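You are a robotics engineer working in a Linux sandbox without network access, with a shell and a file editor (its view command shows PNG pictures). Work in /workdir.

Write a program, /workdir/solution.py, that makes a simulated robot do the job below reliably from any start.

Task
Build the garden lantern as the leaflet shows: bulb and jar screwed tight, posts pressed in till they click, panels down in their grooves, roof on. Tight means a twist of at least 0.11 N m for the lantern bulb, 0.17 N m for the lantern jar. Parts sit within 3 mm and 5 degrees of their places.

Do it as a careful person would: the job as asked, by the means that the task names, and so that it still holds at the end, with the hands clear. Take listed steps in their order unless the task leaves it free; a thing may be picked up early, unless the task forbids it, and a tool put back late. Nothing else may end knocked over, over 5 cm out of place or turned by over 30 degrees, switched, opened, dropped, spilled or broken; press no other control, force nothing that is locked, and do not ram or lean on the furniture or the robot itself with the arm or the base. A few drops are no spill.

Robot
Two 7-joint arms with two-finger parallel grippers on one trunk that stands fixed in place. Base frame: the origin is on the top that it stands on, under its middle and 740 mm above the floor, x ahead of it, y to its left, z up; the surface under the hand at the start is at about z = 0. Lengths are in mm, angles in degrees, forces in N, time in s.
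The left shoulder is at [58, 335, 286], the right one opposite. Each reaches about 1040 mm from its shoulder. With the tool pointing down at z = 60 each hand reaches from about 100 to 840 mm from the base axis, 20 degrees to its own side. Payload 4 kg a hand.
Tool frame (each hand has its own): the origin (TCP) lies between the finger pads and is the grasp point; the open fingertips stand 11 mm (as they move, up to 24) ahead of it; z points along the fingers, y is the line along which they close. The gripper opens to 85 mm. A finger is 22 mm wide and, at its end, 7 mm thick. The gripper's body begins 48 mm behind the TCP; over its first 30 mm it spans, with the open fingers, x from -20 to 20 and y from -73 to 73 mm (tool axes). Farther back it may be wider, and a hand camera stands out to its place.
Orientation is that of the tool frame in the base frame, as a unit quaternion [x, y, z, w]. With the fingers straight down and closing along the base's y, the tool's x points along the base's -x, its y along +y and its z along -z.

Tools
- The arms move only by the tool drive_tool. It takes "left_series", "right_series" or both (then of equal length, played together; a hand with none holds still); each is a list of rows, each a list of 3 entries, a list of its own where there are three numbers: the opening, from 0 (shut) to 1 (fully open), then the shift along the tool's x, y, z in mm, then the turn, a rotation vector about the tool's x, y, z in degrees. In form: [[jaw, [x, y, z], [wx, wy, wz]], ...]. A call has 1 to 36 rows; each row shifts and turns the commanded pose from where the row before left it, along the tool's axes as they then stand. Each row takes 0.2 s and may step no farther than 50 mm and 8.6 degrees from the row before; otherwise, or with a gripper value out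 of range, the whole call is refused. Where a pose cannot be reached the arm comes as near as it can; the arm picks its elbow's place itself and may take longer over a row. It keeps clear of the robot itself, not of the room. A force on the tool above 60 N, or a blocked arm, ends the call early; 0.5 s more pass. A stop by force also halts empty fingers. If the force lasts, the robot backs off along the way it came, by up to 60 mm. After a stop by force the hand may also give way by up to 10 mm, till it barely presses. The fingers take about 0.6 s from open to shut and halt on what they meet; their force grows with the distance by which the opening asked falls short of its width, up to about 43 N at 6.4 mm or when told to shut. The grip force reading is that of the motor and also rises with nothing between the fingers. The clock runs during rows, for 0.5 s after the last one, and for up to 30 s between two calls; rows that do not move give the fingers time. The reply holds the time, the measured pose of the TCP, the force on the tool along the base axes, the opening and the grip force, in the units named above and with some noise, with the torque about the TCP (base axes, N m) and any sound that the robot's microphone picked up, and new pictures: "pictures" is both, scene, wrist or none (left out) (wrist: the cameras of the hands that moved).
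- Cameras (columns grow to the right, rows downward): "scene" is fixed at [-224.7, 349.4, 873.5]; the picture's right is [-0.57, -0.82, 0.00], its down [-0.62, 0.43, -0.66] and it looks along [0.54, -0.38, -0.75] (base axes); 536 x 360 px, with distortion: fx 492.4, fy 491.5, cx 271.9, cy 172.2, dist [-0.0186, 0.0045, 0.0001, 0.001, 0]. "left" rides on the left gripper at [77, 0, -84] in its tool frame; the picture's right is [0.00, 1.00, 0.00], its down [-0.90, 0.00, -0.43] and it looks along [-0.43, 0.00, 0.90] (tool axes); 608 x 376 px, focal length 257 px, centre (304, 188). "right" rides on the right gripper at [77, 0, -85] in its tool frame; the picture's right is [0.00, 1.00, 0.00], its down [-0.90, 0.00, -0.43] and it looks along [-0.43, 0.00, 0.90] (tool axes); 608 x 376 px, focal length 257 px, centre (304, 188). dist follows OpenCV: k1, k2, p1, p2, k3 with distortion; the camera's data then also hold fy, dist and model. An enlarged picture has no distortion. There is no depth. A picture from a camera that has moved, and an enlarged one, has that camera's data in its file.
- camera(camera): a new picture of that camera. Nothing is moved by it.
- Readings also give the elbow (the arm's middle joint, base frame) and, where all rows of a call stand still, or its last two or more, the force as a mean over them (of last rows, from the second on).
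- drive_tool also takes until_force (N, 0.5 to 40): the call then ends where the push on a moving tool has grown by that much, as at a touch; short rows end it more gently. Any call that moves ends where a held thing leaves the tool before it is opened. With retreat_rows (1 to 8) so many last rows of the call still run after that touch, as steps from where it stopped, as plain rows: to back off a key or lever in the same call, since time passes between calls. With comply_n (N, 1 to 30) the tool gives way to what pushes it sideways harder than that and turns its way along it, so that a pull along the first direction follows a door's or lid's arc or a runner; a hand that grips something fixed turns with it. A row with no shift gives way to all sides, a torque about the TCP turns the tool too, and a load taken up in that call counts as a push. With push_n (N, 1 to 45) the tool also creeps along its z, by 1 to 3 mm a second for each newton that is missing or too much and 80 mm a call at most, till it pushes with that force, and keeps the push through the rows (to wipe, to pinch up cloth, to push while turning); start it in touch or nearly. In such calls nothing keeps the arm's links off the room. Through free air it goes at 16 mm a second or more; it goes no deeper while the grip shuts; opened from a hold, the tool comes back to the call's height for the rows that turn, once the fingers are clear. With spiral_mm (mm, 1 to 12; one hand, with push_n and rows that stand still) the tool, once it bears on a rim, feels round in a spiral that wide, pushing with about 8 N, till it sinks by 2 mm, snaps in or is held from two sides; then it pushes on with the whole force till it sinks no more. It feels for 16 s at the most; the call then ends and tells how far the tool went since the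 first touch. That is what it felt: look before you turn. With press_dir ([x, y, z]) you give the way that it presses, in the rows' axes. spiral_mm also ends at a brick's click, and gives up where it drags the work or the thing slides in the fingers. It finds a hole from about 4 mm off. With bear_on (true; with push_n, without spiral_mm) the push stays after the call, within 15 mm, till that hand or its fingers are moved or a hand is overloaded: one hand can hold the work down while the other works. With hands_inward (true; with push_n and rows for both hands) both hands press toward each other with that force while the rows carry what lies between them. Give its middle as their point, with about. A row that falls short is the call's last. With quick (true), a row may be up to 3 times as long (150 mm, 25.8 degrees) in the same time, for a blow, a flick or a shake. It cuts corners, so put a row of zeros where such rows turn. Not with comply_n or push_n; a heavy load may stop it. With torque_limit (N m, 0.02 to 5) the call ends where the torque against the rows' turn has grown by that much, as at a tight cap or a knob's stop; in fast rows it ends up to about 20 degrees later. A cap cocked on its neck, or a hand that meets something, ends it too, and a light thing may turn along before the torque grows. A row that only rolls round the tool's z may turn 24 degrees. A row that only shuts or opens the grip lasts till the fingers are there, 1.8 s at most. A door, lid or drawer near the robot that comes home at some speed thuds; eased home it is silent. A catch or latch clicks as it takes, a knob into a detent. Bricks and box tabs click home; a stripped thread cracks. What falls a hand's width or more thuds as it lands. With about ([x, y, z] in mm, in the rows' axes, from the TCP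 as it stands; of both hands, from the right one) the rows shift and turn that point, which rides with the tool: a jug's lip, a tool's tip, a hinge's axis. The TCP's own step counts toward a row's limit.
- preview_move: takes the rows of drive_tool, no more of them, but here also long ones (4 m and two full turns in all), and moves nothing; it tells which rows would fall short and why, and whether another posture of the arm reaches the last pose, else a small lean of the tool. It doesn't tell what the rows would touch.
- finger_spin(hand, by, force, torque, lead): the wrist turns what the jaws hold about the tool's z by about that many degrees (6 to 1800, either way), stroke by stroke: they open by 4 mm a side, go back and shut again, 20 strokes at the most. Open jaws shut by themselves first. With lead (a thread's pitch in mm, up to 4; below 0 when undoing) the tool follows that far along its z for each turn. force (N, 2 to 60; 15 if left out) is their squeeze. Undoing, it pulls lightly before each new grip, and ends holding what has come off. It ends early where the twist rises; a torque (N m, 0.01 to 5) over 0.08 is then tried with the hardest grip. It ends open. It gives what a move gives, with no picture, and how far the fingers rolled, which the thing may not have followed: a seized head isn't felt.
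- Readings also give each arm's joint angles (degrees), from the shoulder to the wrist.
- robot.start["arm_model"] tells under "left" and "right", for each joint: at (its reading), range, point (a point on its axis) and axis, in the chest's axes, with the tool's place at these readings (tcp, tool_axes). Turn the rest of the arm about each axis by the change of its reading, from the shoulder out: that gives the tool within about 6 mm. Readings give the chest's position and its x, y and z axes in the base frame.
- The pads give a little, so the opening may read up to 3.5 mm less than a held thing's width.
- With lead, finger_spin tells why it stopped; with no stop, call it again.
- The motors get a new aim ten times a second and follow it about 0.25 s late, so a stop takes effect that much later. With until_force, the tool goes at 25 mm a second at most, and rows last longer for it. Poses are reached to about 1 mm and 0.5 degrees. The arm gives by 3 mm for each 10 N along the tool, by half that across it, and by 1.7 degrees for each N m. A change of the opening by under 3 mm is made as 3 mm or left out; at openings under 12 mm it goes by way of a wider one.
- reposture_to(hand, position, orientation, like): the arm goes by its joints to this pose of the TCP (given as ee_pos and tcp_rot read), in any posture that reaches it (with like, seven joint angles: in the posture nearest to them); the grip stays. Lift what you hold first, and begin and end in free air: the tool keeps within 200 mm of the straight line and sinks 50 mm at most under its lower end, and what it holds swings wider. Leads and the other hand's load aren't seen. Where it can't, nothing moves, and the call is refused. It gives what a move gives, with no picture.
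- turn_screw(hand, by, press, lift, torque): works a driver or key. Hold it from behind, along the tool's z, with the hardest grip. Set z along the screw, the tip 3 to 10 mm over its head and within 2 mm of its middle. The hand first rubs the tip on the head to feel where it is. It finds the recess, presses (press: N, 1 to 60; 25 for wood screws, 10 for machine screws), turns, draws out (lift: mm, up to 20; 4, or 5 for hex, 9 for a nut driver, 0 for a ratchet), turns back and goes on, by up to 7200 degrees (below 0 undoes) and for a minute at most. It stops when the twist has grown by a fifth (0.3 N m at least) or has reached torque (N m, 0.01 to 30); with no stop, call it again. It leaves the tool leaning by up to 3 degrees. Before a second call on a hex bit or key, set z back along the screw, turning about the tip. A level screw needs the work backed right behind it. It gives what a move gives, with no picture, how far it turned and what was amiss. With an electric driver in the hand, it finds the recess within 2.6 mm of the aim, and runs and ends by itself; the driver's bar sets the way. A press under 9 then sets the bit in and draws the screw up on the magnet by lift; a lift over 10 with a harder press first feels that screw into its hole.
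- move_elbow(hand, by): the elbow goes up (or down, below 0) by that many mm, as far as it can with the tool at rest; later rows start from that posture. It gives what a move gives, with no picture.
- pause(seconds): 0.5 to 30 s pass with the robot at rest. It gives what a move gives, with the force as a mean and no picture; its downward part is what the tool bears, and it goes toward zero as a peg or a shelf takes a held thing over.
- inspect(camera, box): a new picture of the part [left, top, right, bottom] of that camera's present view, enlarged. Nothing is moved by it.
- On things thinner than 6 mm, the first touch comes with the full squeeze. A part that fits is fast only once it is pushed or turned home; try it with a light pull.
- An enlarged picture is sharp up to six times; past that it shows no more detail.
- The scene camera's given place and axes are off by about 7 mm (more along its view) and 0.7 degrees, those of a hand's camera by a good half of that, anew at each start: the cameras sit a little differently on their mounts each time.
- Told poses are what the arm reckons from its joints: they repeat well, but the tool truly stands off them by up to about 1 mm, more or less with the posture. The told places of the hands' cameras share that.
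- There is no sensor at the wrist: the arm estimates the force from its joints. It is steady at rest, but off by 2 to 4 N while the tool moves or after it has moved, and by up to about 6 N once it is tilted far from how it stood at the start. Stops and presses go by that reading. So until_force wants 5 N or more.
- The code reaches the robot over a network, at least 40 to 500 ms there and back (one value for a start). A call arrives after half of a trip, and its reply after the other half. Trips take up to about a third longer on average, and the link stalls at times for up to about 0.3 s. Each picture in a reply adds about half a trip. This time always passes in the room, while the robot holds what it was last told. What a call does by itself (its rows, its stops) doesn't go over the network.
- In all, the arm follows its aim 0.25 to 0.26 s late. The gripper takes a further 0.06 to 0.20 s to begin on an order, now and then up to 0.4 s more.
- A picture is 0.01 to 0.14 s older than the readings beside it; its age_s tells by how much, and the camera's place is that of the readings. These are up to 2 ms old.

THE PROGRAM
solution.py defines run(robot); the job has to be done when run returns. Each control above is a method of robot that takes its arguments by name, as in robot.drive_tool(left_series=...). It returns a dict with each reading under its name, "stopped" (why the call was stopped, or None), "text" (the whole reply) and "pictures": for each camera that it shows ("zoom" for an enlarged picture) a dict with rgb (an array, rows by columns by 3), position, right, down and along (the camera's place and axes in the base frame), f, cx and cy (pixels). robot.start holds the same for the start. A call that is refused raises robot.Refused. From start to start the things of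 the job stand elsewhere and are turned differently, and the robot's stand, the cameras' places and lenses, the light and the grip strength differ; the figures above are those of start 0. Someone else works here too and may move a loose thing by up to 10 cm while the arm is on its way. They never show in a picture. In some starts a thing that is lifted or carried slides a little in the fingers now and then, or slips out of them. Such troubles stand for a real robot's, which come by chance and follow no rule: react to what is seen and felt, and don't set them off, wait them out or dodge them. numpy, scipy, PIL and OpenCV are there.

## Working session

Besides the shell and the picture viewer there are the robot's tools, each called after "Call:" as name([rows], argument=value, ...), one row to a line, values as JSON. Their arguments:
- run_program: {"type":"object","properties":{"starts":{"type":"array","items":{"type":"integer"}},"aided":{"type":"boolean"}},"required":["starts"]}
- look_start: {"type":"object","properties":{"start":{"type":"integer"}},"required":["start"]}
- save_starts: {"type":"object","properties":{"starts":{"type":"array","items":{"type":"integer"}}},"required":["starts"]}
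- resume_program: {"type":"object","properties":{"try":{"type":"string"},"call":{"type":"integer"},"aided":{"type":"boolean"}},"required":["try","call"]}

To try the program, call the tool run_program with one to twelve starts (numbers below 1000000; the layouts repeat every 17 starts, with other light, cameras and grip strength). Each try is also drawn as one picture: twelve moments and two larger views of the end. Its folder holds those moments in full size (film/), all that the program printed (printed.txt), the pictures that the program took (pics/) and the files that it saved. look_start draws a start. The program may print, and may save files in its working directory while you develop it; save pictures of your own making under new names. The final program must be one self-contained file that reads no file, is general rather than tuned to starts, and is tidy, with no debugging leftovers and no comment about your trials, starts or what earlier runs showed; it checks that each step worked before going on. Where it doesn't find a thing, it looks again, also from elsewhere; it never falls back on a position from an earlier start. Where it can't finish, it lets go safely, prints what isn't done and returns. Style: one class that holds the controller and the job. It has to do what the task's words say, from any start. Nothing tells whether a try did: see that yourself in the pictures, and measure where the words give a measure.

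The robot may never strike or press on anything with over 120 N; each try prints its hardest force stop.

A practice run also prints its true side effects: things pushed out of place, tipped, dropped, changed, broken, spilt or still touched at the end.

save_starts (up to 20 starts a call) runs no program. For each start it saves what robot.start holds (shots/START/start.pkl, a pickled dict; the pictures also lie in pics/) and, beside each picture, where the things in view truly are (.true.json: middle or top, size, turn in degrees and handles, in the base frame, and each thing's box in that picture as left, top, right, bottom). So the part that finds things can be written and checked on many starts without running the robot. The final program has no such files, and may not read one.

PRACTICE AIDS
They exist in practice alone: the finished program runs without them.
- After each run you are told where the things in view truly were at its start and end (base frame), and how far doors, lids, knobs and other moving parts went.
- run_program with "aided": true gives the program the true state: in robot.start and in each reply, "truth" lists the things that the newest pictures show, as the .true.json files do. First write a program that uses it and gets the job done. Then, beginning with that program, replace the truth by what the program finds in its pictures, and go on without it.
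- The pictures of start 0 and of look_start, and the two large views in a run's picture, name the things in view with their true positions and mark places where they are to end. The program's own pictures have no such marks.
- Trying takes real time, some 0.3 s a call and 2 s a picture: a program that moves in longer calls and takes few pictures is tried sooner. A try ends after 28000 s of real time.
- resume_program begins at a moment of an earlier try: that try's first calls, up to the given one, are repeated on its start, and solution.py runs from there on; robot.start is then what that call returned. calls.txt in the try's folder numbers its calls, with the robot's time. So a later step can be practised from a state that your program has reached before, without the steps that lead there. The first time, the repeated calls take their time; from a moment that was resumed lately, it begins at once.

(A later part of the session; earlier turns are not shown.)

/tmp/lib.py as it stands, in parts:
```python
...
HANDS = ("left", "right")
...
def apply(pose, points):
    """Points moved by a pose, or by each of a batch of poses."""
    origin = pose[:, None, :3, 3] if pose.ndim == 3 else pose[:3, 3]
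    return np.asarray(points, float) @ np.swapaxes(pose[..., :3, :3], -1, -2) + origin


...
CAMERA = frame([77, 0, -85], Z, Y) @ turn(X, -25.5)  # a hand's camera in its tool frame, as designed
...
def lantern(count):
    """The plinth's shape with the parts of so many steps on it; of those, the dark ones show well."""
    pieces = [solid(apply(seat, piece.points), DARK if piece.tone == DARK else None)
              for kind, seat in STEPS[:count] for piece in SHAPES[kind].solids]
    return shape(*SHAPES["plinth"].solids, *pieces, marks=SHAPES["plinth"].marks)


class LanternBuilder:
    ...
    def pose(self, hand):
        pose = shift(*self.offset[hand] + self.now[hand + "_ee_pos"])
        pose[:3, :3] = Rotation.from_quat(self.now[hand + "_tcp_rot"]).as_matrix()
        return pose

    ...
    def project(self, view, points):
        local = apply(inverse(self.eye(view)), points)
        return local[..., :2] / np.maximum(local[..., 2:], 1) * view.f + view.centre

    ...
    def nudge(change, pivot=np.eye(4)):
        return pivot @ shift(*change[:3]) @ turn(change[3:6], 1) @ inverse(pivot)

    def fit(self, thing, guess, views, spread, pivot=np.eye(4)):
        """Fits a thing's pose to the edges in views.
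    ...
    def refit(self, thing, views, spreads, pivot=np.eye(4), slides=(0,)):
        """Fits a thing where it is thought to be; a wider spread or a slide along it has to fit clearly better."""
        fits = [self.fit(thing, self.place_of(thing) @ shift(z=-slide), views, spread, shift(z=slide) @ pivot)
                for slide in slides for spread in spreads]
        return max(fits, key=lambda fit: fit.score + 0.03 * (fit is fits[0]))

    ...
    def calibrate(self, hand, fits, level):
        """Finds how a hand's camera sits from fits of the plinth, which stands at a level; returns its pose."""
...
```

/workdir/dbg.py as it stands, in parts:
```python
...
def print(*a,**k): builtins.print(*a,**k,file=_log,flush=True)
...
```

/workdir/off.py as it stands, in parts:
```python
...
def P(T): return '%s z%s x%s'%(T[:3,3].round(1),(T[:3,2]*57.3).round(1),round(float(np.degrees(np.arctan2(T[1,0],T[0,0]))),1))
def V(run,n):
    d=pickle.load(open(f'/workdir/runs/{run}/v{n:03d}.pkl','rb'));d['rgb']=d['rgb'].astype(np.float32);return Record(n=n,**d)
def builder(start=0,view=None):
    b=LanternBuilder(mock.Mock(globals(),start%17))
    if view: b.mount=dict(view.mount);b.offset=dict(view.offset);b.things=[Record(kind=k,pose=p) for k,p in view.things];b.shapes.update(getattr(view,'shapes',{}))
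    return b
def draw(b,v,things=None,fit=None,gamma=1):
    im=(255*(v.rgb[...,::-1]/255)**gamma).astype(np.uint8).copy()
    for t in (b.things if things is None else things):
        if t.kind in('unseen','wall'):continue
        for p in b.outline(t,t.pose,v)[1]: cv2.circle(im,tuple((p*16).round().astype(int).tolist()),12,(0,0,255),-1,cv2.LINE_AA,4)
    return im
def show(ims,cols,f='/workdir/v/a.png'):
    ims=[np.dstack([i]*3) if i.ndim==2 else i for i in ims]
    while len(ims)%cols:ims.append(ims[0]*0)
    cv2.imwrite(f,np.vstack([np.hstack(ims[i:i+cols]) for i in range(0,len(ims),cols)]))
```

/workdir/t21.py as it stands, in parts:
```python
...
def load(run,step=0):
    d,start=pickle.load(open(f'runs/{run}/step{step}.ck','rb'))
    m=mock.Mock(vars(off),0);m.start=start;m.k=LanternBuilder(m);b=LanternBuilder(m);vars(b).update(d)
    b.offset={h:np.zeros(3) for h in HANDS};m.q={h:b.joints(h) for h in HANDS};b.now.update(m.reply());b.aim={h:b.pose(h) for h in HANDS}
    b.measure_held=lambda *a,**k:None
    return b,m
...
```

```bash
cd /workdir && for d in runs/04[0-6]_start* runs/03[5-9]_start*; do [ -f $d/log.txt ] && grep -q "^calib" $d/log.txt && { echo "$d"; grep "^calib" $d/log.txt | sed -n '2p;4p' | tr '\n' ' '; echo; grep "^plinth" $d/log.txt | sed 's/z\[[^]]*\]//g'; }; done | head -150; cat off.py; cat dbg.py
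```

```text
runs/044_start102
calib right [ 1.46  1.48  1.77  0.06 -0.28 -0.07] 0.116 calib left [-0.91  0.15 -5.34  0.07  0.05  0.05] 0.242 
plinth [329.6 -35.8  -0.3]  x4.9 [328.8 -35.5   0.3]  x4.9
runs/044_start105
calib right [ 0.65  1.75  1.28  0.28 -0.44  0.03] 0.129 calib left [-3.01 -1.09 -2.41 -0.01 -0.1  -0.03] 0.118 
plinth [306.9 -38.7  -0.5]  x87.2 [307.3 -38.8  -0.1]  x87.1
runs/044_start106
calib right [-1.5   1.05  1.61  0.19 -0.15  0.01] 0.143 calib left [-0.78 -0.66  3.16 -0.12  0.2  -0.2 ] 0.119 
plinth [298.   92.   -0.3]  x59.4 [297.9  92.1  -0.3]  x59.1
runs/044_start108
calib right [ 2.37  2.92  4.97 -0.1   0.03  0.37] 0.181 calib left [-2.35 -3.95 -0.06 -0.24  0.03 -0.07] 0.364 
plinth [291.6  51.5  -0.4]  x43.7 [292.7  51.2  -0.1]  x43.7
runs/045_start102
calib right [ 0.91  1.23  1.94  0.04 -0.19 -0.07] 0.145 calib left [-0.76  0.06 -5.96 -0.01 -0.01  0.12] 0.254 
plinth [329.5 -35.7  -0.5]  x4.9 [328.8 -35.2   1. ]  x4.9
runs/045_start108
calib right [ 2.13  2.94  4.6  -0.09  0.24  0.06] 0.152 calib left [-1.98 -3.87 -0.14 -0.23 -0.05 -0.02] 0.333 
plinth [291.8  51.2  -0.1]  x44.0 [292.7  51.3  -0. ]  x43.6
runs/045_start112
calib right [ 0.52  3.29 -2.49  0.07  0.08  0.08] 0.179 calib left [-0.78  3.11 -1.52  0.27  0.24 -0.4 ] 0.165 
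plinth [272.7 -12.   -0.7]  x76.1 [272.5 -12.8  -0.1]  x76.7
runs/045_start113
calib right [ 0.2  -3.21  0.31  0.15  0.24 -0.64] 0.204 calib left [ 0.3   3.67  5.67 -0.13 -0.05 -0.07] 0.12 
plinth [339.7 -51.2   0.1]  x53.4 [340.8 -50.1  -0.4]  x53.1
runs/045_start114
calib right [-0.95  0.98 -0.66  0.03 -0.22 -0.26] 0.165 calib left [ 4.34 -4.41 -4.36 -0.09 -0.13 -0.28] 0.167 
plinth [283.3 -47.7  -0.3]  x30.3 [284.  -47.7  -0.3]  x30.3
runs/045_start59
calib right [ 0.17 -0.87 10.63 -0.42 -0.23  0.3 ] 0.295 calib left [-0.4  -1.78  2.64 -0.   -0.03  0.15] 0.187 
plinth [283.1   6.1  -1.4]  x28.2 [283.    4.3  -0.2]  x28.6
runs/046_start108
calib right [ 2.13  2.52  4.83 -0.18  0.15  0.12] 0.135 calib left [-2.12 -3.73 -0.34 -0.21 -0.11  0.28] 0.427 
plinth [291.8  51.3  -0.4]  x43.9 [292.9  51.3   0.1]  x43.3
runs/046_start113
calib right [ 0.5  -3.36  0.21  0.12  0.11 -0.46] 0.166 calib left [ 0.24  3.74  5.74 -0.11 -0.07 -0.07] 0.133 
plinth [339.6 -51.2   0.1]  x53.2 [340.8 -50.2  -0.5]  x53.1
runs/046_start115
calib right [-0.56 -1.28 -5.2  -0.36  0.03 -0.75] 0.162 calib left [ 1.74  0.38 -0.06  0.41  0.08  0.04] 0.106 
plinth [373.  -47.8  -0.1]  x22.5 [373.7 -48.7  -0. ]  x21.5
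runs/046_start116
calib right [-2.21  1.82  5.72 -0.13 -0.09  0.09] 0.161 calib left [-0.    4.55  6.85  0.06  0.2  -0.09] 0.136 
plinth [315.3 -82.7  -0.4]  x86.5 [315.3 -83.   -0.4]  x86.9
runs/046_start117
calib right [ 4.98 -4.98 -2.99 -0.49 -1.52  1.37] 0.339 calib left [-1.87 -0.88 -5.03  0.22  0.03 -0.18] 0.134 
plinth [299.2   4.4  -0.5]  x12.6 [298.7   4.   -0.3]  x14.6
runs/046_start118
calib right [-0.8   1.62 -4.54  0.22 -0.15 -0.24] 0.143 calib left [ 6.22 -1.11  2.83 -0.12 -0.13 -0.36] 0.152 
plinth [ 287.9 -101.2   -0.7]  x-0.5 [ 288.  -102.6   -0.5]  x-0.0
runs/046_start119
calib right [-1.19 -4.06  2.25  0.19  0.02  0.12] 0.157 calib left [-1.73  1.4  -4.45 -0.07 -0.32 -0.23] 0.157 
plinth [330.3 -36.5  -0.7]  x4.9 [330.  -36.3  -0.3]  x4.9
runs/046_start120
calib right [1.51 0.6  0.66 0.22 0.17 0.46] 0.114 calib left [-5.21  4.64  0.56 -0.23  0.05  0.39] 0.143 
plinth [387.9 -64.6  -0.1]  x9.1 [388.1 -64.1  -0.3]  x9.1
runs/046_start121
calib right [ 7.09 -1.27 -7.67 -0.2  -0.37 -0.17] 0.189 calib left [ 3.39 -5.19  3.19 -0.22  0.09  0.34] 0.12 
plinth [232.9  -9.   -0.4]  x38.8 [233.2  -8.3  -0.4]  x38.8
runs/046_start122
calib right [ 2.78 -0.17 -2.85 -0.23 -0.1  -0.06] 0.143 calib left [-3.01  0.02 -8.   -0.18  0.57  0.07] 0.145 
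plinth [307.8 -38.5  -0.2]  x87.3 [308.2 -38.1  -0.3]  x87.5
runs/046_start123
calib right [-1.75  1.69 -3.85  0.11  0.23  0.09] 0.146 calib left [-0.68 -1.5   2.16  0.21  0.22  0.11] 0.155 
plinth [298.2  92.2  -0.2]  x59.4 [298.4  92.2  -0.3]  x59.5
runs/046_start124
calib right [-0.16 -1.78 -5.83  0.07 -0.58  0.34] 0.145 calib left [-0.32 -1.39  6.7   0.01 -0.01 -0.23] 0.161 
plinth [369.9 -70.5  -0.7]  x15.9 [369.5 -70.5  -0.2]  x15.9
runs/035_start21
calib right [-3.28 -3.23 -4.89  0.24 -0.03 -0.19] 0.222 calib left [ 1.42 -0.62  0.38 -0.41  0.26  0.01] 0.115 
plinth [298.1  91.9   0.3]  x59.4 [298.3  91.9  -0.4]  x59.6
runs/035_start25
calib right [-0.29  0.43 -4.63 -0.05 -0.26 -0.05] 0.159 calib left [-0.76 -3.75 11.2   0.26 -0.14 -0.12] 0.144 
plinth [283.    4.8   0.2]  x28.2 [282.9   5.2  -0.4]  x28.2
runs/035_start28
calib right [-4.1   3.2  -1.98 -0.12 -0.03 -0.05] 0.158 calib left [ 0.19 -0.64  3.09 -0.11 -0.14 -0.1 ] 0.154 
plinth [339.4 -50.9   0. ]  x53.0 [340.  -50.5  -0.6]  x53.4
runs/035_start58
calib right [ 1.82  0.96 -1.65  0.03  0.27  0.06] 0.16 calib left [ 0.76 -0.77  1.97 -0.   -0.32  0.05] 0.213 
plinth [269.4 -40.1  -0.2]  x31.6 [269.9 -40.6  -0.1]  x31.1
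runs/035_start59
calib right [ 0.27 -2.25 11.34 -0.58 -0.1   0.02] 0.23 calib left [-0.11 -1.96  2.74 -0.03 -0.1   0.22] 0.12 
plinth [283.1   6.5  -2.1]  x28.5 [283.1   4.2  -0.3]  x28.5
runs/035_start61
calib right [ 0.74 -2.15  1.25  0.4   0.19 -0.33] 0.145 calib left [ 0.2   0.19 -4.1   0.45 -0.21  0.23] 0.183 
plinth [272.3 -12.3  -0.4]  x76.4 [272.7 -12.6  -0.3]  x75.7
runs/035_start63
calib right [ 2.97 -1.   -8.32  0.15 -0.68  0.47] 0.161 calib left [-2.07  0.44 -7.73 -0.15 -0.06 -0.11] 0.131 
plinth [283.4 -47.9  -0.3]  x29.9 [283.4 -47.2  -0.8]  x30.3
runs/035_start67
calib right [-0.33  2.28 -1.35  0.01 -0.15  0.07] 0.169 calib left [-0.32 -2.1   0.13  0.16  0.34  0.05] 0.142 
plinth [ 287.8 -102.7   -0.7]  x0.1 [ 287.6 -102.4   -0.4]  x-0.2
"""Offline helpers: a builder on a mock robot with a run's saved views."""
import pickle,glob,time,numpy as np,cv2,mock
src=''.join(open(f).read() for f in sorted(glob.glob('/workdir/src/[a-y]_*.py')))
open('/tmp/lib.py','w').write(src); exec(compile(src,'/tmp/lib.py','exec'))
np.set_printoptions(suppress=True,precision=2,linewidth=170)
def P(T): return '%s z%s x%s'%(T[:3,3].round(1),(T[:3,2]*57.3).round(1),round(float(np.degrees(np.arctan2(T[1,0],T[0,0]))),1))
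def V(run,n):
    d=pickle.load(open(f'/workdir/runs/{run}/v{n:03d}.pkl','rb'));d['rgb']=d['rgb'].astype(np.float32);return Record(n=n,**d)
def builder(start=0,view=None):
    b=LanternBuilder(mock.Mock(globals(),start%17))
    if view: b.mount=dict(view.mount);b.offset=dict(view.offset);b.things=[Record(kind=k,pose=p) for k,p in view.things];b.shapes.update(getattr(view,'shapes',{}))
    return b
def draw(b,v,things=None,fit=None,gamma=1):
    im=(255*(v.rgb[...,::-1]/255)**gamma).astype(np.uint8).copy()
    for t in (b.things if things is None else things):
        if t.kind in('unseen','wall'):continue
        for p in b.outline(t,t.pose,v)[1]: cv2.circle(im,tuple((p*16).round().astype(int).tolist()),12,(0,0,255),-1,cv2.LINE_AA,4)
    return im
def show(ims,cols,f='/workdir/v/a.png'):
    ims=[np.dstack([i]*3) if i.ndim==2 else i for i in ims]
    while len(ims)%cols:ims.append(ims[0]*0)
    cv2.imwrite(f,np.vstack([np.hstack(ims[i:i+cols]) for i in range(0,len(ims),cols)]))

import pickle,time
np.set_printoptions(suppress=True,precision=2,linewidth=170)
_pic=LanternBuilder.picture
def _picture(self,hand,box):
    v=_pic(self,hand,box); self.npic=getattr(self,'npic',0)+1
    d=dict(vars(v)); d['rgb']=v.rgb.round().astype(np.uint8)
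    d.update(mount=dict(self.mount),offset=dict(self.offset),shapes=dict(plinth=self.shapes['plinth']),things=[(t.kind,self.place_of(t)) for t in self.things],clock=self.now['clock'])
    pickle.dump(d,open('v%03d.pkl'%self.npic,'wb')); v.n=self.npic
    return v
LanternBuilder.picture=_picture
def P(T): return '%s z%s x%s'%(T[:3,3].round(1),(T[:3,2]*57.3).round(1),round(float(np.degrees(np.arctan2(T[1,0],T[0,0]))),1))
def truth(b):
    out={}
    for c in('scene','left','right'):
        for t in b.robot.camera(camera=c)['truth']: out[(t['name'],tuple(t['centre']))]=t
    return list(out.values())
import builtins,os
_log=open('log.txt','a') if os.path.exists('printed.txt') else None
def print(*a,**k): builtins.print(*a,**k,file=_log,flush=True)
def brief(b,h,tag=''):
    skip=('clock','left_','right_','chest','left joints','right joints')
    extra=[l for l in b.now['text'].split('\n') if not l.startswith(skip)]
    print(tag,'t',b.now['clock'],'p',b.pose(h)[:3,3].round(1),'F',b.force(h),'T',b.now[h+'_torque'],'w',b.width(h),'j7',b.joints(h)[6],'|',' / '.join(extra).replace('the commanded pose','cp')[:230])
def save(b,name):
    d={k:v for k,v in vars(b).items() if k not in('robot','survey','dbg')}; d['now']={k:v for k,v in b.now.items() if k!='pictures'}
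    pickle.dump((d,b.start),open(name+'.ck','wb'))
def restore(robot,path):
    d,start=pickle.load(open('/workdir/runs/'+path+'.ck','rb'))
    b=LanternBuilder.__new__(LanternBuilder); vars(b).update(d); b.robot=robot; b.start=start; b.survey=[]; b.now.update(robot.start); b.npic=0
    return b
def tru(b,h,name,goal):
    if 'truth' not in b.start: return
    ts=b.robot.camera(camera=h).get('truth',[]); pl=[t for t in ts if 'plinth' in t['name']]
    ts=[t for t in ts if t['name'].endswith(name)]
    if ts:
        t=max(ts,key=lambda t:t['centre'][2]); print('   TRUE off',(t['centre']-goal[:3,3]).round(1),'tilt',t['tilt'],'plinth off',[(p['centre']-b.plinth.pose[:3,3])[:2].round(1) for p in pl])
def checkpoint(b):
    b.call('pause',seconds=.5); save(b,'step%d'%b.done)
```

```bash
cd /workdir && cat > t24.py <<'EOF'
import sys,itertools
exec(open('off.py').read())
run,first=sys.argv[1],int(sys.argv[2]); st=int(run.split('start')[1])
vs=[V(run,n) for n in range(first,first+4)]
b=builder(st,V(run,first+5)); b.shapes['plinth']=lantern(0)
b.plinth=[t for t in b.things if t.kind=='plinth'][0]; hand=vs[0].hand
b.offset={h:np.zeros(3) for h in HANDS}
b.mount[hand]=CAMERA
print([ (v.hand,v.clock) for v in vs],P(b.plinth.pose))
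b.plinth.pose[2,3]=0
fits=[b.refit(b.plinth,[v],[[p,p,p,.8,.8,2] for p in (4,9,16)]) for v in vs]
for f,v in zip(fits,vs): print(P(f.pose),round(f.score,2),'tool',P(v.tool))
print(P(b.calibrate(hand,fits,-0.4)))
for c in itertools.combinations(range(4),3):
    print(c,P(b.calibrate(hand,[fits[i] for i in c],-0.4)))
show([draw(b,v,[]) for v in vs],2)
EOF
python t24.py 046_start117 11; sed -n 25,62p runs/046_start117/calls.txt | cut -c1-260; python t24.py 046_start108 15
```

```text
[('right', 49.7), ('right', 54.8), ('right', 57.7), ('right', 64.4)] [302.3   5.6  -5.5] z[-0.   0.  57.3] x14.4
[302.1   6.3   0.7] z[ 0.5 -0.  57.3] x14.7 0.93 tool [243.8 -15.4 225.8] z[ 22.9   8.1 -51.9] x-160.0
[299.    1.1  -2. ] z[-0.6 -0.  57.3] x14.4 0.92 tool [282.4 -50.4 226.3] z[  3.5   9.4 -56.4] x69.9
[296.9   1.8  -1.5] z[-0.7  0.3 57.3] x14.5 0.92 tool [279.7  -3.1 233. ] z[  0.   -0.4 -57.3] x20.1
[297.2   5.9  -0.1] z[-0.1  0.8 57.3] x14.7 0.92 tool [353.9 -84.1 206.7] z[-17.5  30.5 -45.2] x-60.1
cal scores right [0.93, 0.92, 0.92, 0.92]
calib right [ 4.99 -4.9  -3.08 -0.49 -1.52  1.35] 0.346
[299.2   4.4  -0.4] z[ 0.3 -0.2 57.3] x12.6
cal scores right [0.93, 0.92, 0.92]
calib right [ 1.75 -5.71 -2.88 -0.58 -0.52 -0.03] 0.25
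(0, 1, 2) [299.5   4.3  -0.4] z[-0.1  0.1 57.3] x14.3
cal scores right [0.93, 0.92, 0.92]
calib right [ 4.78 -3.27 -2.5  -0.11 -1.53  1.7 ] 0.337
(0, 1, 3) [298.9   4.7  -0.4] z[ 0.6 -0.3 57.3] x12.3
cal scores right [0.93, 0.92, 0.92]
calib right [ 3.03 -5.08 -2.58 -0.41 -1.01  0.75] 0.274
(0, 2, 3) [299.7   4.3  -1. ] z[ 0.  -0.1 57.3] x13.3
cal scores right [0.92, 0.92, 0.92]
calib right [ 0.4  -3.75 -2.85 -0.36 -0.06 -0.38] 0.133
(1, 2, 3) [299.3   3.2  -0.4] z[-0.3  0.4 57.3] x14.8
25 38.8 s reposture_to
26 40.0 s drive_tool
27 40.0 s inspect
28 42.1 s drive_tool
29 42.1 s inspect
30 45.9 s drive_tool
31 49.7 s drive_tool
32 49.7 s inspect
33 54.8 s drive_tool
34 54.9 s inspect
35 57.7 s drive_tool
36 57.7 s inspect
37 60.5 s reposture_to
38 63.2 s reposture_to
39 64.4 s drive_tool
40 64.4 s inspect
41 67.9 s reposture_to
42 70.5 s reposture_to
43 73.2 s reposture_to
44 75.4 s reposture_to
45 77.6 s reposture_to
46 78.8 s drive_tool
47 80.5 s drive_tool
48 87.6 s drive_tool
49 90.8 s drive_tool
50 92.7 s drive_tool
51 97.7 s drive_tool
52 100.4 s reposture_to
53 102.8 s reposture_to
54 103.9 s drive_tool
55 104.0 s inspect
56 108.0 s drive_tool
57 108.0 s inspect
58 111.9 s drive_tool
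59 112.1 s inspect
60 115.9 s drive_tool
61 115.9 s inspect
62 120.7 s drive_tool
[('left', 125.2), ('left', 134.1), ('left', 150.2), ('left', 154.0)] [292.3  51.3  -0. ] z[ 0.   0.  57.3] x43.6
[294.5  53.8   1.5] z[ 0.2 -0.1 57.3] x43.6 0.94 tool [259.   66.4 237.3] z[ 16.8  -6.1 -54.4] x159.9
[292.5  55.1   1.1] z[-0.4  0.1 57.3] x43.6 0.92 tool [315.9 109.3 232.3] z[ -3.3  -9.4 -56.4] x-110.1
[291.6  48.    1.4] z[-0.2  0.  57.3] x43.7 0.94 tool [272.4  45.3 239.8] z[ -0.1  -0.  -57.3] x20.2
[294.   49.2   2.6] z[-0.3 -0.2 57.3] x43.7 0.94 tool [335.  121.6 225.8] z[-14.1 -24.8 -49.7] x59.9
cal scores left [0.94, 0.92, 0.94, 0.94]
calib left [-1.97 -3.68  0.2  -0.11 -0.14  0.37] 0.41
[293.1  51.4  -0.4] z[-0.4  0.1 57.3] x43.3
cal scores left [0.94, 0.92, 0.94]
calib left [-3.18 -3.64  2.64  0.08  0.14  0.06] 0.413
(0, 1, 2) [293.2  51.3  -2.9] z[-0.2  0.1 57.3] x43.6
cal scores left [0.94, 0.92, 0.94]
calib left [-0.34 -3.21  0.21  0.   -0.66  1.26] 0.394
(0, 1, 3) [293.3  51.7  -0.4] z[-0.8  0.1 57.3] x42.2
cal scores left [0.94, 0.94, 0.94]
calib left [-2.65 -3.65 -0.25 -0.3  -0.05 -0.06] 0.219
(0, 2, 3) [292.   51.5   0.3] z[-0.1 -0.  57.3] x43.6
cal scores left [0.92, 0.94, 0.94]
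calib left [-2.14 -3.89  0.32 -0.09 -0.02  0.03] 0.205
(1, 2, 3) [293.4  51.4  -0.4] z[-0.3 -0.1 57.3] x43.6
```

```bash
cd /workdir && ls shots | tr '\n' ' '; ls shots/0 shots/0/pics 2>/dev/null; python - <<'EOF'
import json,glob
f=glob.glob('/workdir/shots/15/**/*scene*.true.json',recursive=True);print(f)
d=json.load(open(f[0]));print([t for t in (d if isinstance(d,list) else d['things']) if 'plinth' in t['name']])
EOF
nproc
```

```text
0 1 10 11 12 13 14 15 16 17 2 21 3 31 4 48 5 6 7 8 9 shots/0:
pics
start.pkl

shots/0/pics:
000_left.json
000_left.png
000_left.true.json
000_right.json
000_right.png
000_right.true.json
000_scene.json
000_scene.png
000_scene.true.json
['/workdir/shots/15/pics/000_scene.true.json']
[{'name': 'lantern plinth', 'centre': [299.0, 4.0, 40.0], 'size': [132.0, 132.0, 79.0], 'yaw': -166.0, 'tilt': 0, 'foot_top_z': [0.0, 79.0], 'box': [266, 146, 311, 192]}]
2
```

```bash
cd /workdir && cat > t25.py <<'EOF'
import sys,json,os,builtins
exec(open('off.py').read())
print=lambda *a,**k:None
out=[]
for d in sorted(glob.glob('runs/04[4-6]_start*')+glob.glob('runs/035_start*')):
    run=d[5:]; st=int(run.split('start')[1])
    if not os.path.exists(d+'/v020.pkl') or not open(d+'/log.txt').read().startswith('find plinth'): continue
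    t=[t for t in (lambda d:d if isinstance(d,list) else d['things'])(json.load(open(f'shots/{st%17}/pics/000_scene.true.json'))) if 'plinth' in t['name']][0]
    allv=[V(run,n) for n in range(9,20)]
    k=[i for i in range(1,len(allv)) if allv[i].hand=='right' and allv[i-1].hand=='left'][0]
    for vs in (allv[k:k+4],allv[k+4:k+8]):
        if len({v.hand for v in vs})>1: continue
        b=builder(st,vs[0]); b.shapes['plinth']=lantern(0); b.offset={h:np.zeros(3) for h in HANDS}
        b.plinth=[t_ for t_ in b.things if t_.kind=='plinth'][0]; hand=vs[0].hand; b.mount[hand]=CAMERA
        fits=[b.refit(b.plinth,[v],[[p,p,p,.8,.8,2] for p in (4,9,16)]) for v in vs]
        seen=b.calibrate(hand,fits,0)
        fits=[b.fit(b.plinth,seen,[v],[1,1,1,.3,.3,.5]) for v in vs]
        for v in vs: v.rgb=None
        out.append((run,hand,t,fits))
        builtins.print(run,hand,P(seen),t['centre'],t['yaw']%90,flush=True)
pickle.dump(out,open('calset.pkl','wb'))
EOF
time python t25.py | tail -5
```

```text
Traceback (most recent call last):
  File "/workdir/t25.py", line 16, in <module>
    seen=b.calibrate(hand,fits,0)
  File "/tmp/lib.py", line 739, in calibrate
    raise RuntimeError("the plinth is not seen clearly")
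RuntimeError: the plinth is not seen clearly

real	0m0.679s
user	0m0.815s
sys	0m0.106s
```

```bash
cd /workdir && python - <<'EOF'
exec(open('off.py').read())
for run in ('035_start21','046_start117'):
    print([(n,V(run,n).hand,V(run,n).clock) for n in range(7,22)])
EOF
```

```text
[(7, 'right', 31.1), (8, 'right', 33.2), (9, 'right', 39.3), (10, 'right', 41.6), (11, 'right', 51.9), (12, 'right', 56.1), (13, 'right', 60.2), (14, 'right', 64.9), (15, 'left', 92.9), (16, 'left', 100.0), (17, 'left', 104.1), (18, 'left', 108.1), (19, 'right', 143.0), (20, 'left', 148.3), (21, 'left', 151.7)]
[(7, 'right', 29.6), (8, 'right', 31.5), (9, 'right', 40.0), (10, 'right', 42.1), (11, 'right', 49.7), (12, 'right', 54.8), (13, 'right', 57.7), (14, 'right', 64.4), (15, 'left', 103.9), (16, 'left', 108.0), (17, 'left', 111.9), (18, 'left', 115.9), (19, 'left', 152.5), (20, 'right', 157.1), (21, 'right', 163.9)]
```

```bash
cd /workdir && sed -i "s/^    k=\[i for.*/    k=[i for i in range(1,len(allv)) if allv[i].hand=='left' and allv[i-1].hand=='right'][0]-4\n    if k<0: continue/" t25.py && time python t25.py | tail -5
```

```text
046_start122 left [308.2 -38.    0. ] z[ 0.   0.  57.3] x87.6 [307.0, -39.0, 40.0] 87.0
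046_start123 right [298.2  92.1  -0. ] z[-0.  -0.1 57.3] x59.4 [298.0, 92.0, 40.0] 60.0
046_start123 left [298.3  92.3  -0. ] z[-0.1 -0.  57.3] x59.5 [298.0, 92.0, 40.0] 60.0
046_start124 right [369.9 -70.6  -0. ] z[ 0.1  0.  57.3] x15.9 [370.0, -70.0, 40.0] 16.0
046_start124 left [369.5 -70.4   0. ] z[ 0.   0.  57.3] x15.9 [370.0, -70.0, 40.0] 16.0
real	0m32.242s
user	1m3.094s
sys	0m0.457s
```

```bash
cd /workdir && cat > t26.py <<'EOF'
import sys,json,os,builtins
exec(open('off.py').read())
data=pickle.load(open('calset.pkl','rb'))
b=builder(0); 
def cal(self,hand,fits,level,wt,wr,mt=1/8,mr=2):
    seen=[e for f in fits if f.score>.65 for e in f.seen]
    def misses(change):
        mount,place,*errors=change.reshape(-1,6)
        self.mount[hand],pose=CAMERA@self.nudge(mount),fits[0].pose@self.nudge(place)
        return np.concatenate([((self.project(e.view,apply(pose@self.nudge(err),e.points))-e.targets)*e.normals).sum(1)*e.scale*e.weights for e,err in zip(seen,errors)]
            +[mount*np.repeat([mt,mr],3),(errors*np.repeat([wt,wr],3)).ravel(),(pose[2:3,3]-level)*30])
    c=least_squares(misses,np.zeros(12+6*len(seen))).x
    return c,fits[0].pose@self.nudge(c[6:12]),np.abs(misses(c)).mean()
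for wt,wr,mr in ((100,100,2),(3,10,2),(1.5,5,2),(.7,3,2),(.7,3,3),(.7,10,2),(.7,1.5,2),(.3,2,2)):
    res={}
    for run,hand,t,fits in data:
        c,p,m=cal(b,hand,fits,-.3,wt,wr,mr=mr)
        yaw=(np.degrees(np.arctan2(p[1,0],p[0,0]))-t['yaw']+45)%90-45
        res[run,hand]=np.r_[apply(p,Z*40)[:2]-t['centre'][:2],yaw,p[:2,2]*57.3,c[:6],np.abs(c[12:].reshape(-1,6)[:,:3]).max(),m]
    a=np.array(list(res.values())); d=np.array([res[r,'left']-res[r,'right'] for r,h in res if h=='left' and (r,'right') in res])
    print((wt,wr,mr),len(a),'rms',np.sqrt((a**2).mean(0)),'\n    max',np.abs(a).max(0),'\n    diff rms',np.sqrt((d[:,:3]**2).mean(0)),'max',np.abs(d[:,:3]).max(0))
EOF
time python t26.py
```

```text
(100, 100, 2) 60 rms [0.48 0.53 0.37 0.11 0.09 2.18 2.45 4.49 0.21 0.21 0.2  0.   0.19] 
    max [ 1.2   1.17  0.92  0.44  0.26  7.02  5.05 11.1   0.53  0.78  0.51  0.01  0.45] 
    diff rms [0.59 0.65 0.31] max [1.31 1.89 0.88]
(3, 10, 2) 60 rms [0.48 0.53 0.36 0.07 0.08 2.14 2.46 4.5  0.21 0.18 0.13 0.27 0.11] 
    max [ 1.18  1.18  0.9   0.16  0.26  6.56  5.03 11.1   0.53  0.4   0.35  0.72  0.13] 
    diff rms [0.58 0.66 0.24] max [1.29 1.9  0.47]
(1.5, 5, 2) 60 rms [0.48 0.53 0.37 0.07 0.08 2.11 2.44 4.49 0.2  0.17 0.12 0.34 0.1 ] 
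    max [ 1.17  1.18  0.96  0.18  0.26  6.47  4.92 11.08  0.51  0.38  0.31  0.77  0.13] 
    diff rms [0.58 0.66 0.26] max [1.28 1.9  0.5 ]
(0.7, 3, 2) 60 rms [0.48 0.53 0.38 0.08 0.08 2.07 2.41 4.47 0.19 0.15 0.11 0.41 0.1 ] 
    max [ 1.17  1.17  1.02  0.2   0.26  6.29  4.78 11.    0.46  0.35  0.27  0.84  0.13] 
    diff rms [0.58 0.65 0.27] max [1.27 1.88 0.59]
(0.7, 3, 3) 60 rms [0.48 0.53 0.39 0.08 0.09 2.08 2.42 4.48 0.16 0.12 0.09 0.41 0.1 ] 
    max [ 1.17  1.17  1.11  0.2   0.26  6.06  4.88 10.96  0.39  0.29  0.21  0.83  0.13] 
    diff rms [0.58 0.65 0.29] max [1.27 1.88 0.7 ]
(0.7, 10, 2) 60 rms [0.48 0.53 0.36 0.07 0.08 2.12 2.43 4.47 0.21 0.17 0.13 0.41 0.1 ] 
    max [ 1.18  1.18  0.92  0.18  0.25  6.51  4.93 11.01  0.51  0.4   0.34  0.85  0.13] 
    diff rms [0.58 0.65 0.24] max [1.27 1.87 0.48]
(0.7, 1.5, 2) 60 rms [0.48 0.53 0.39 0.09 0.09 2.02 2.36 4.48 0.15 0.12 0.08 0.41 0.1 ] 
    max [ 1.17  1.17  1.11  0.21  0.26  5.8   4.82 10.94  0.37  0.27  0.2   0.85  0.13] 
    diff rms [0.58 0.65 0.29] max [1.27 1.88 0.71]
(0.3, 2, 2) 60 rms [0.48 0.52 0.39 0.08 0.09 1.97 2.3  4.32 0.17 0.14 0.1  0.53 0.1 ] 
    max [ 1.17  1.19  1.08  0.21  0.26  5.86  4.6  10.59  0.42  0.31  0.23  0.93  0.13] 
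    diff rms [0.58 0.64 0.29] max [1.28 1.8  0.67]
real	0m31.708s
user	1m2.641s
sys	0m0.255s
```

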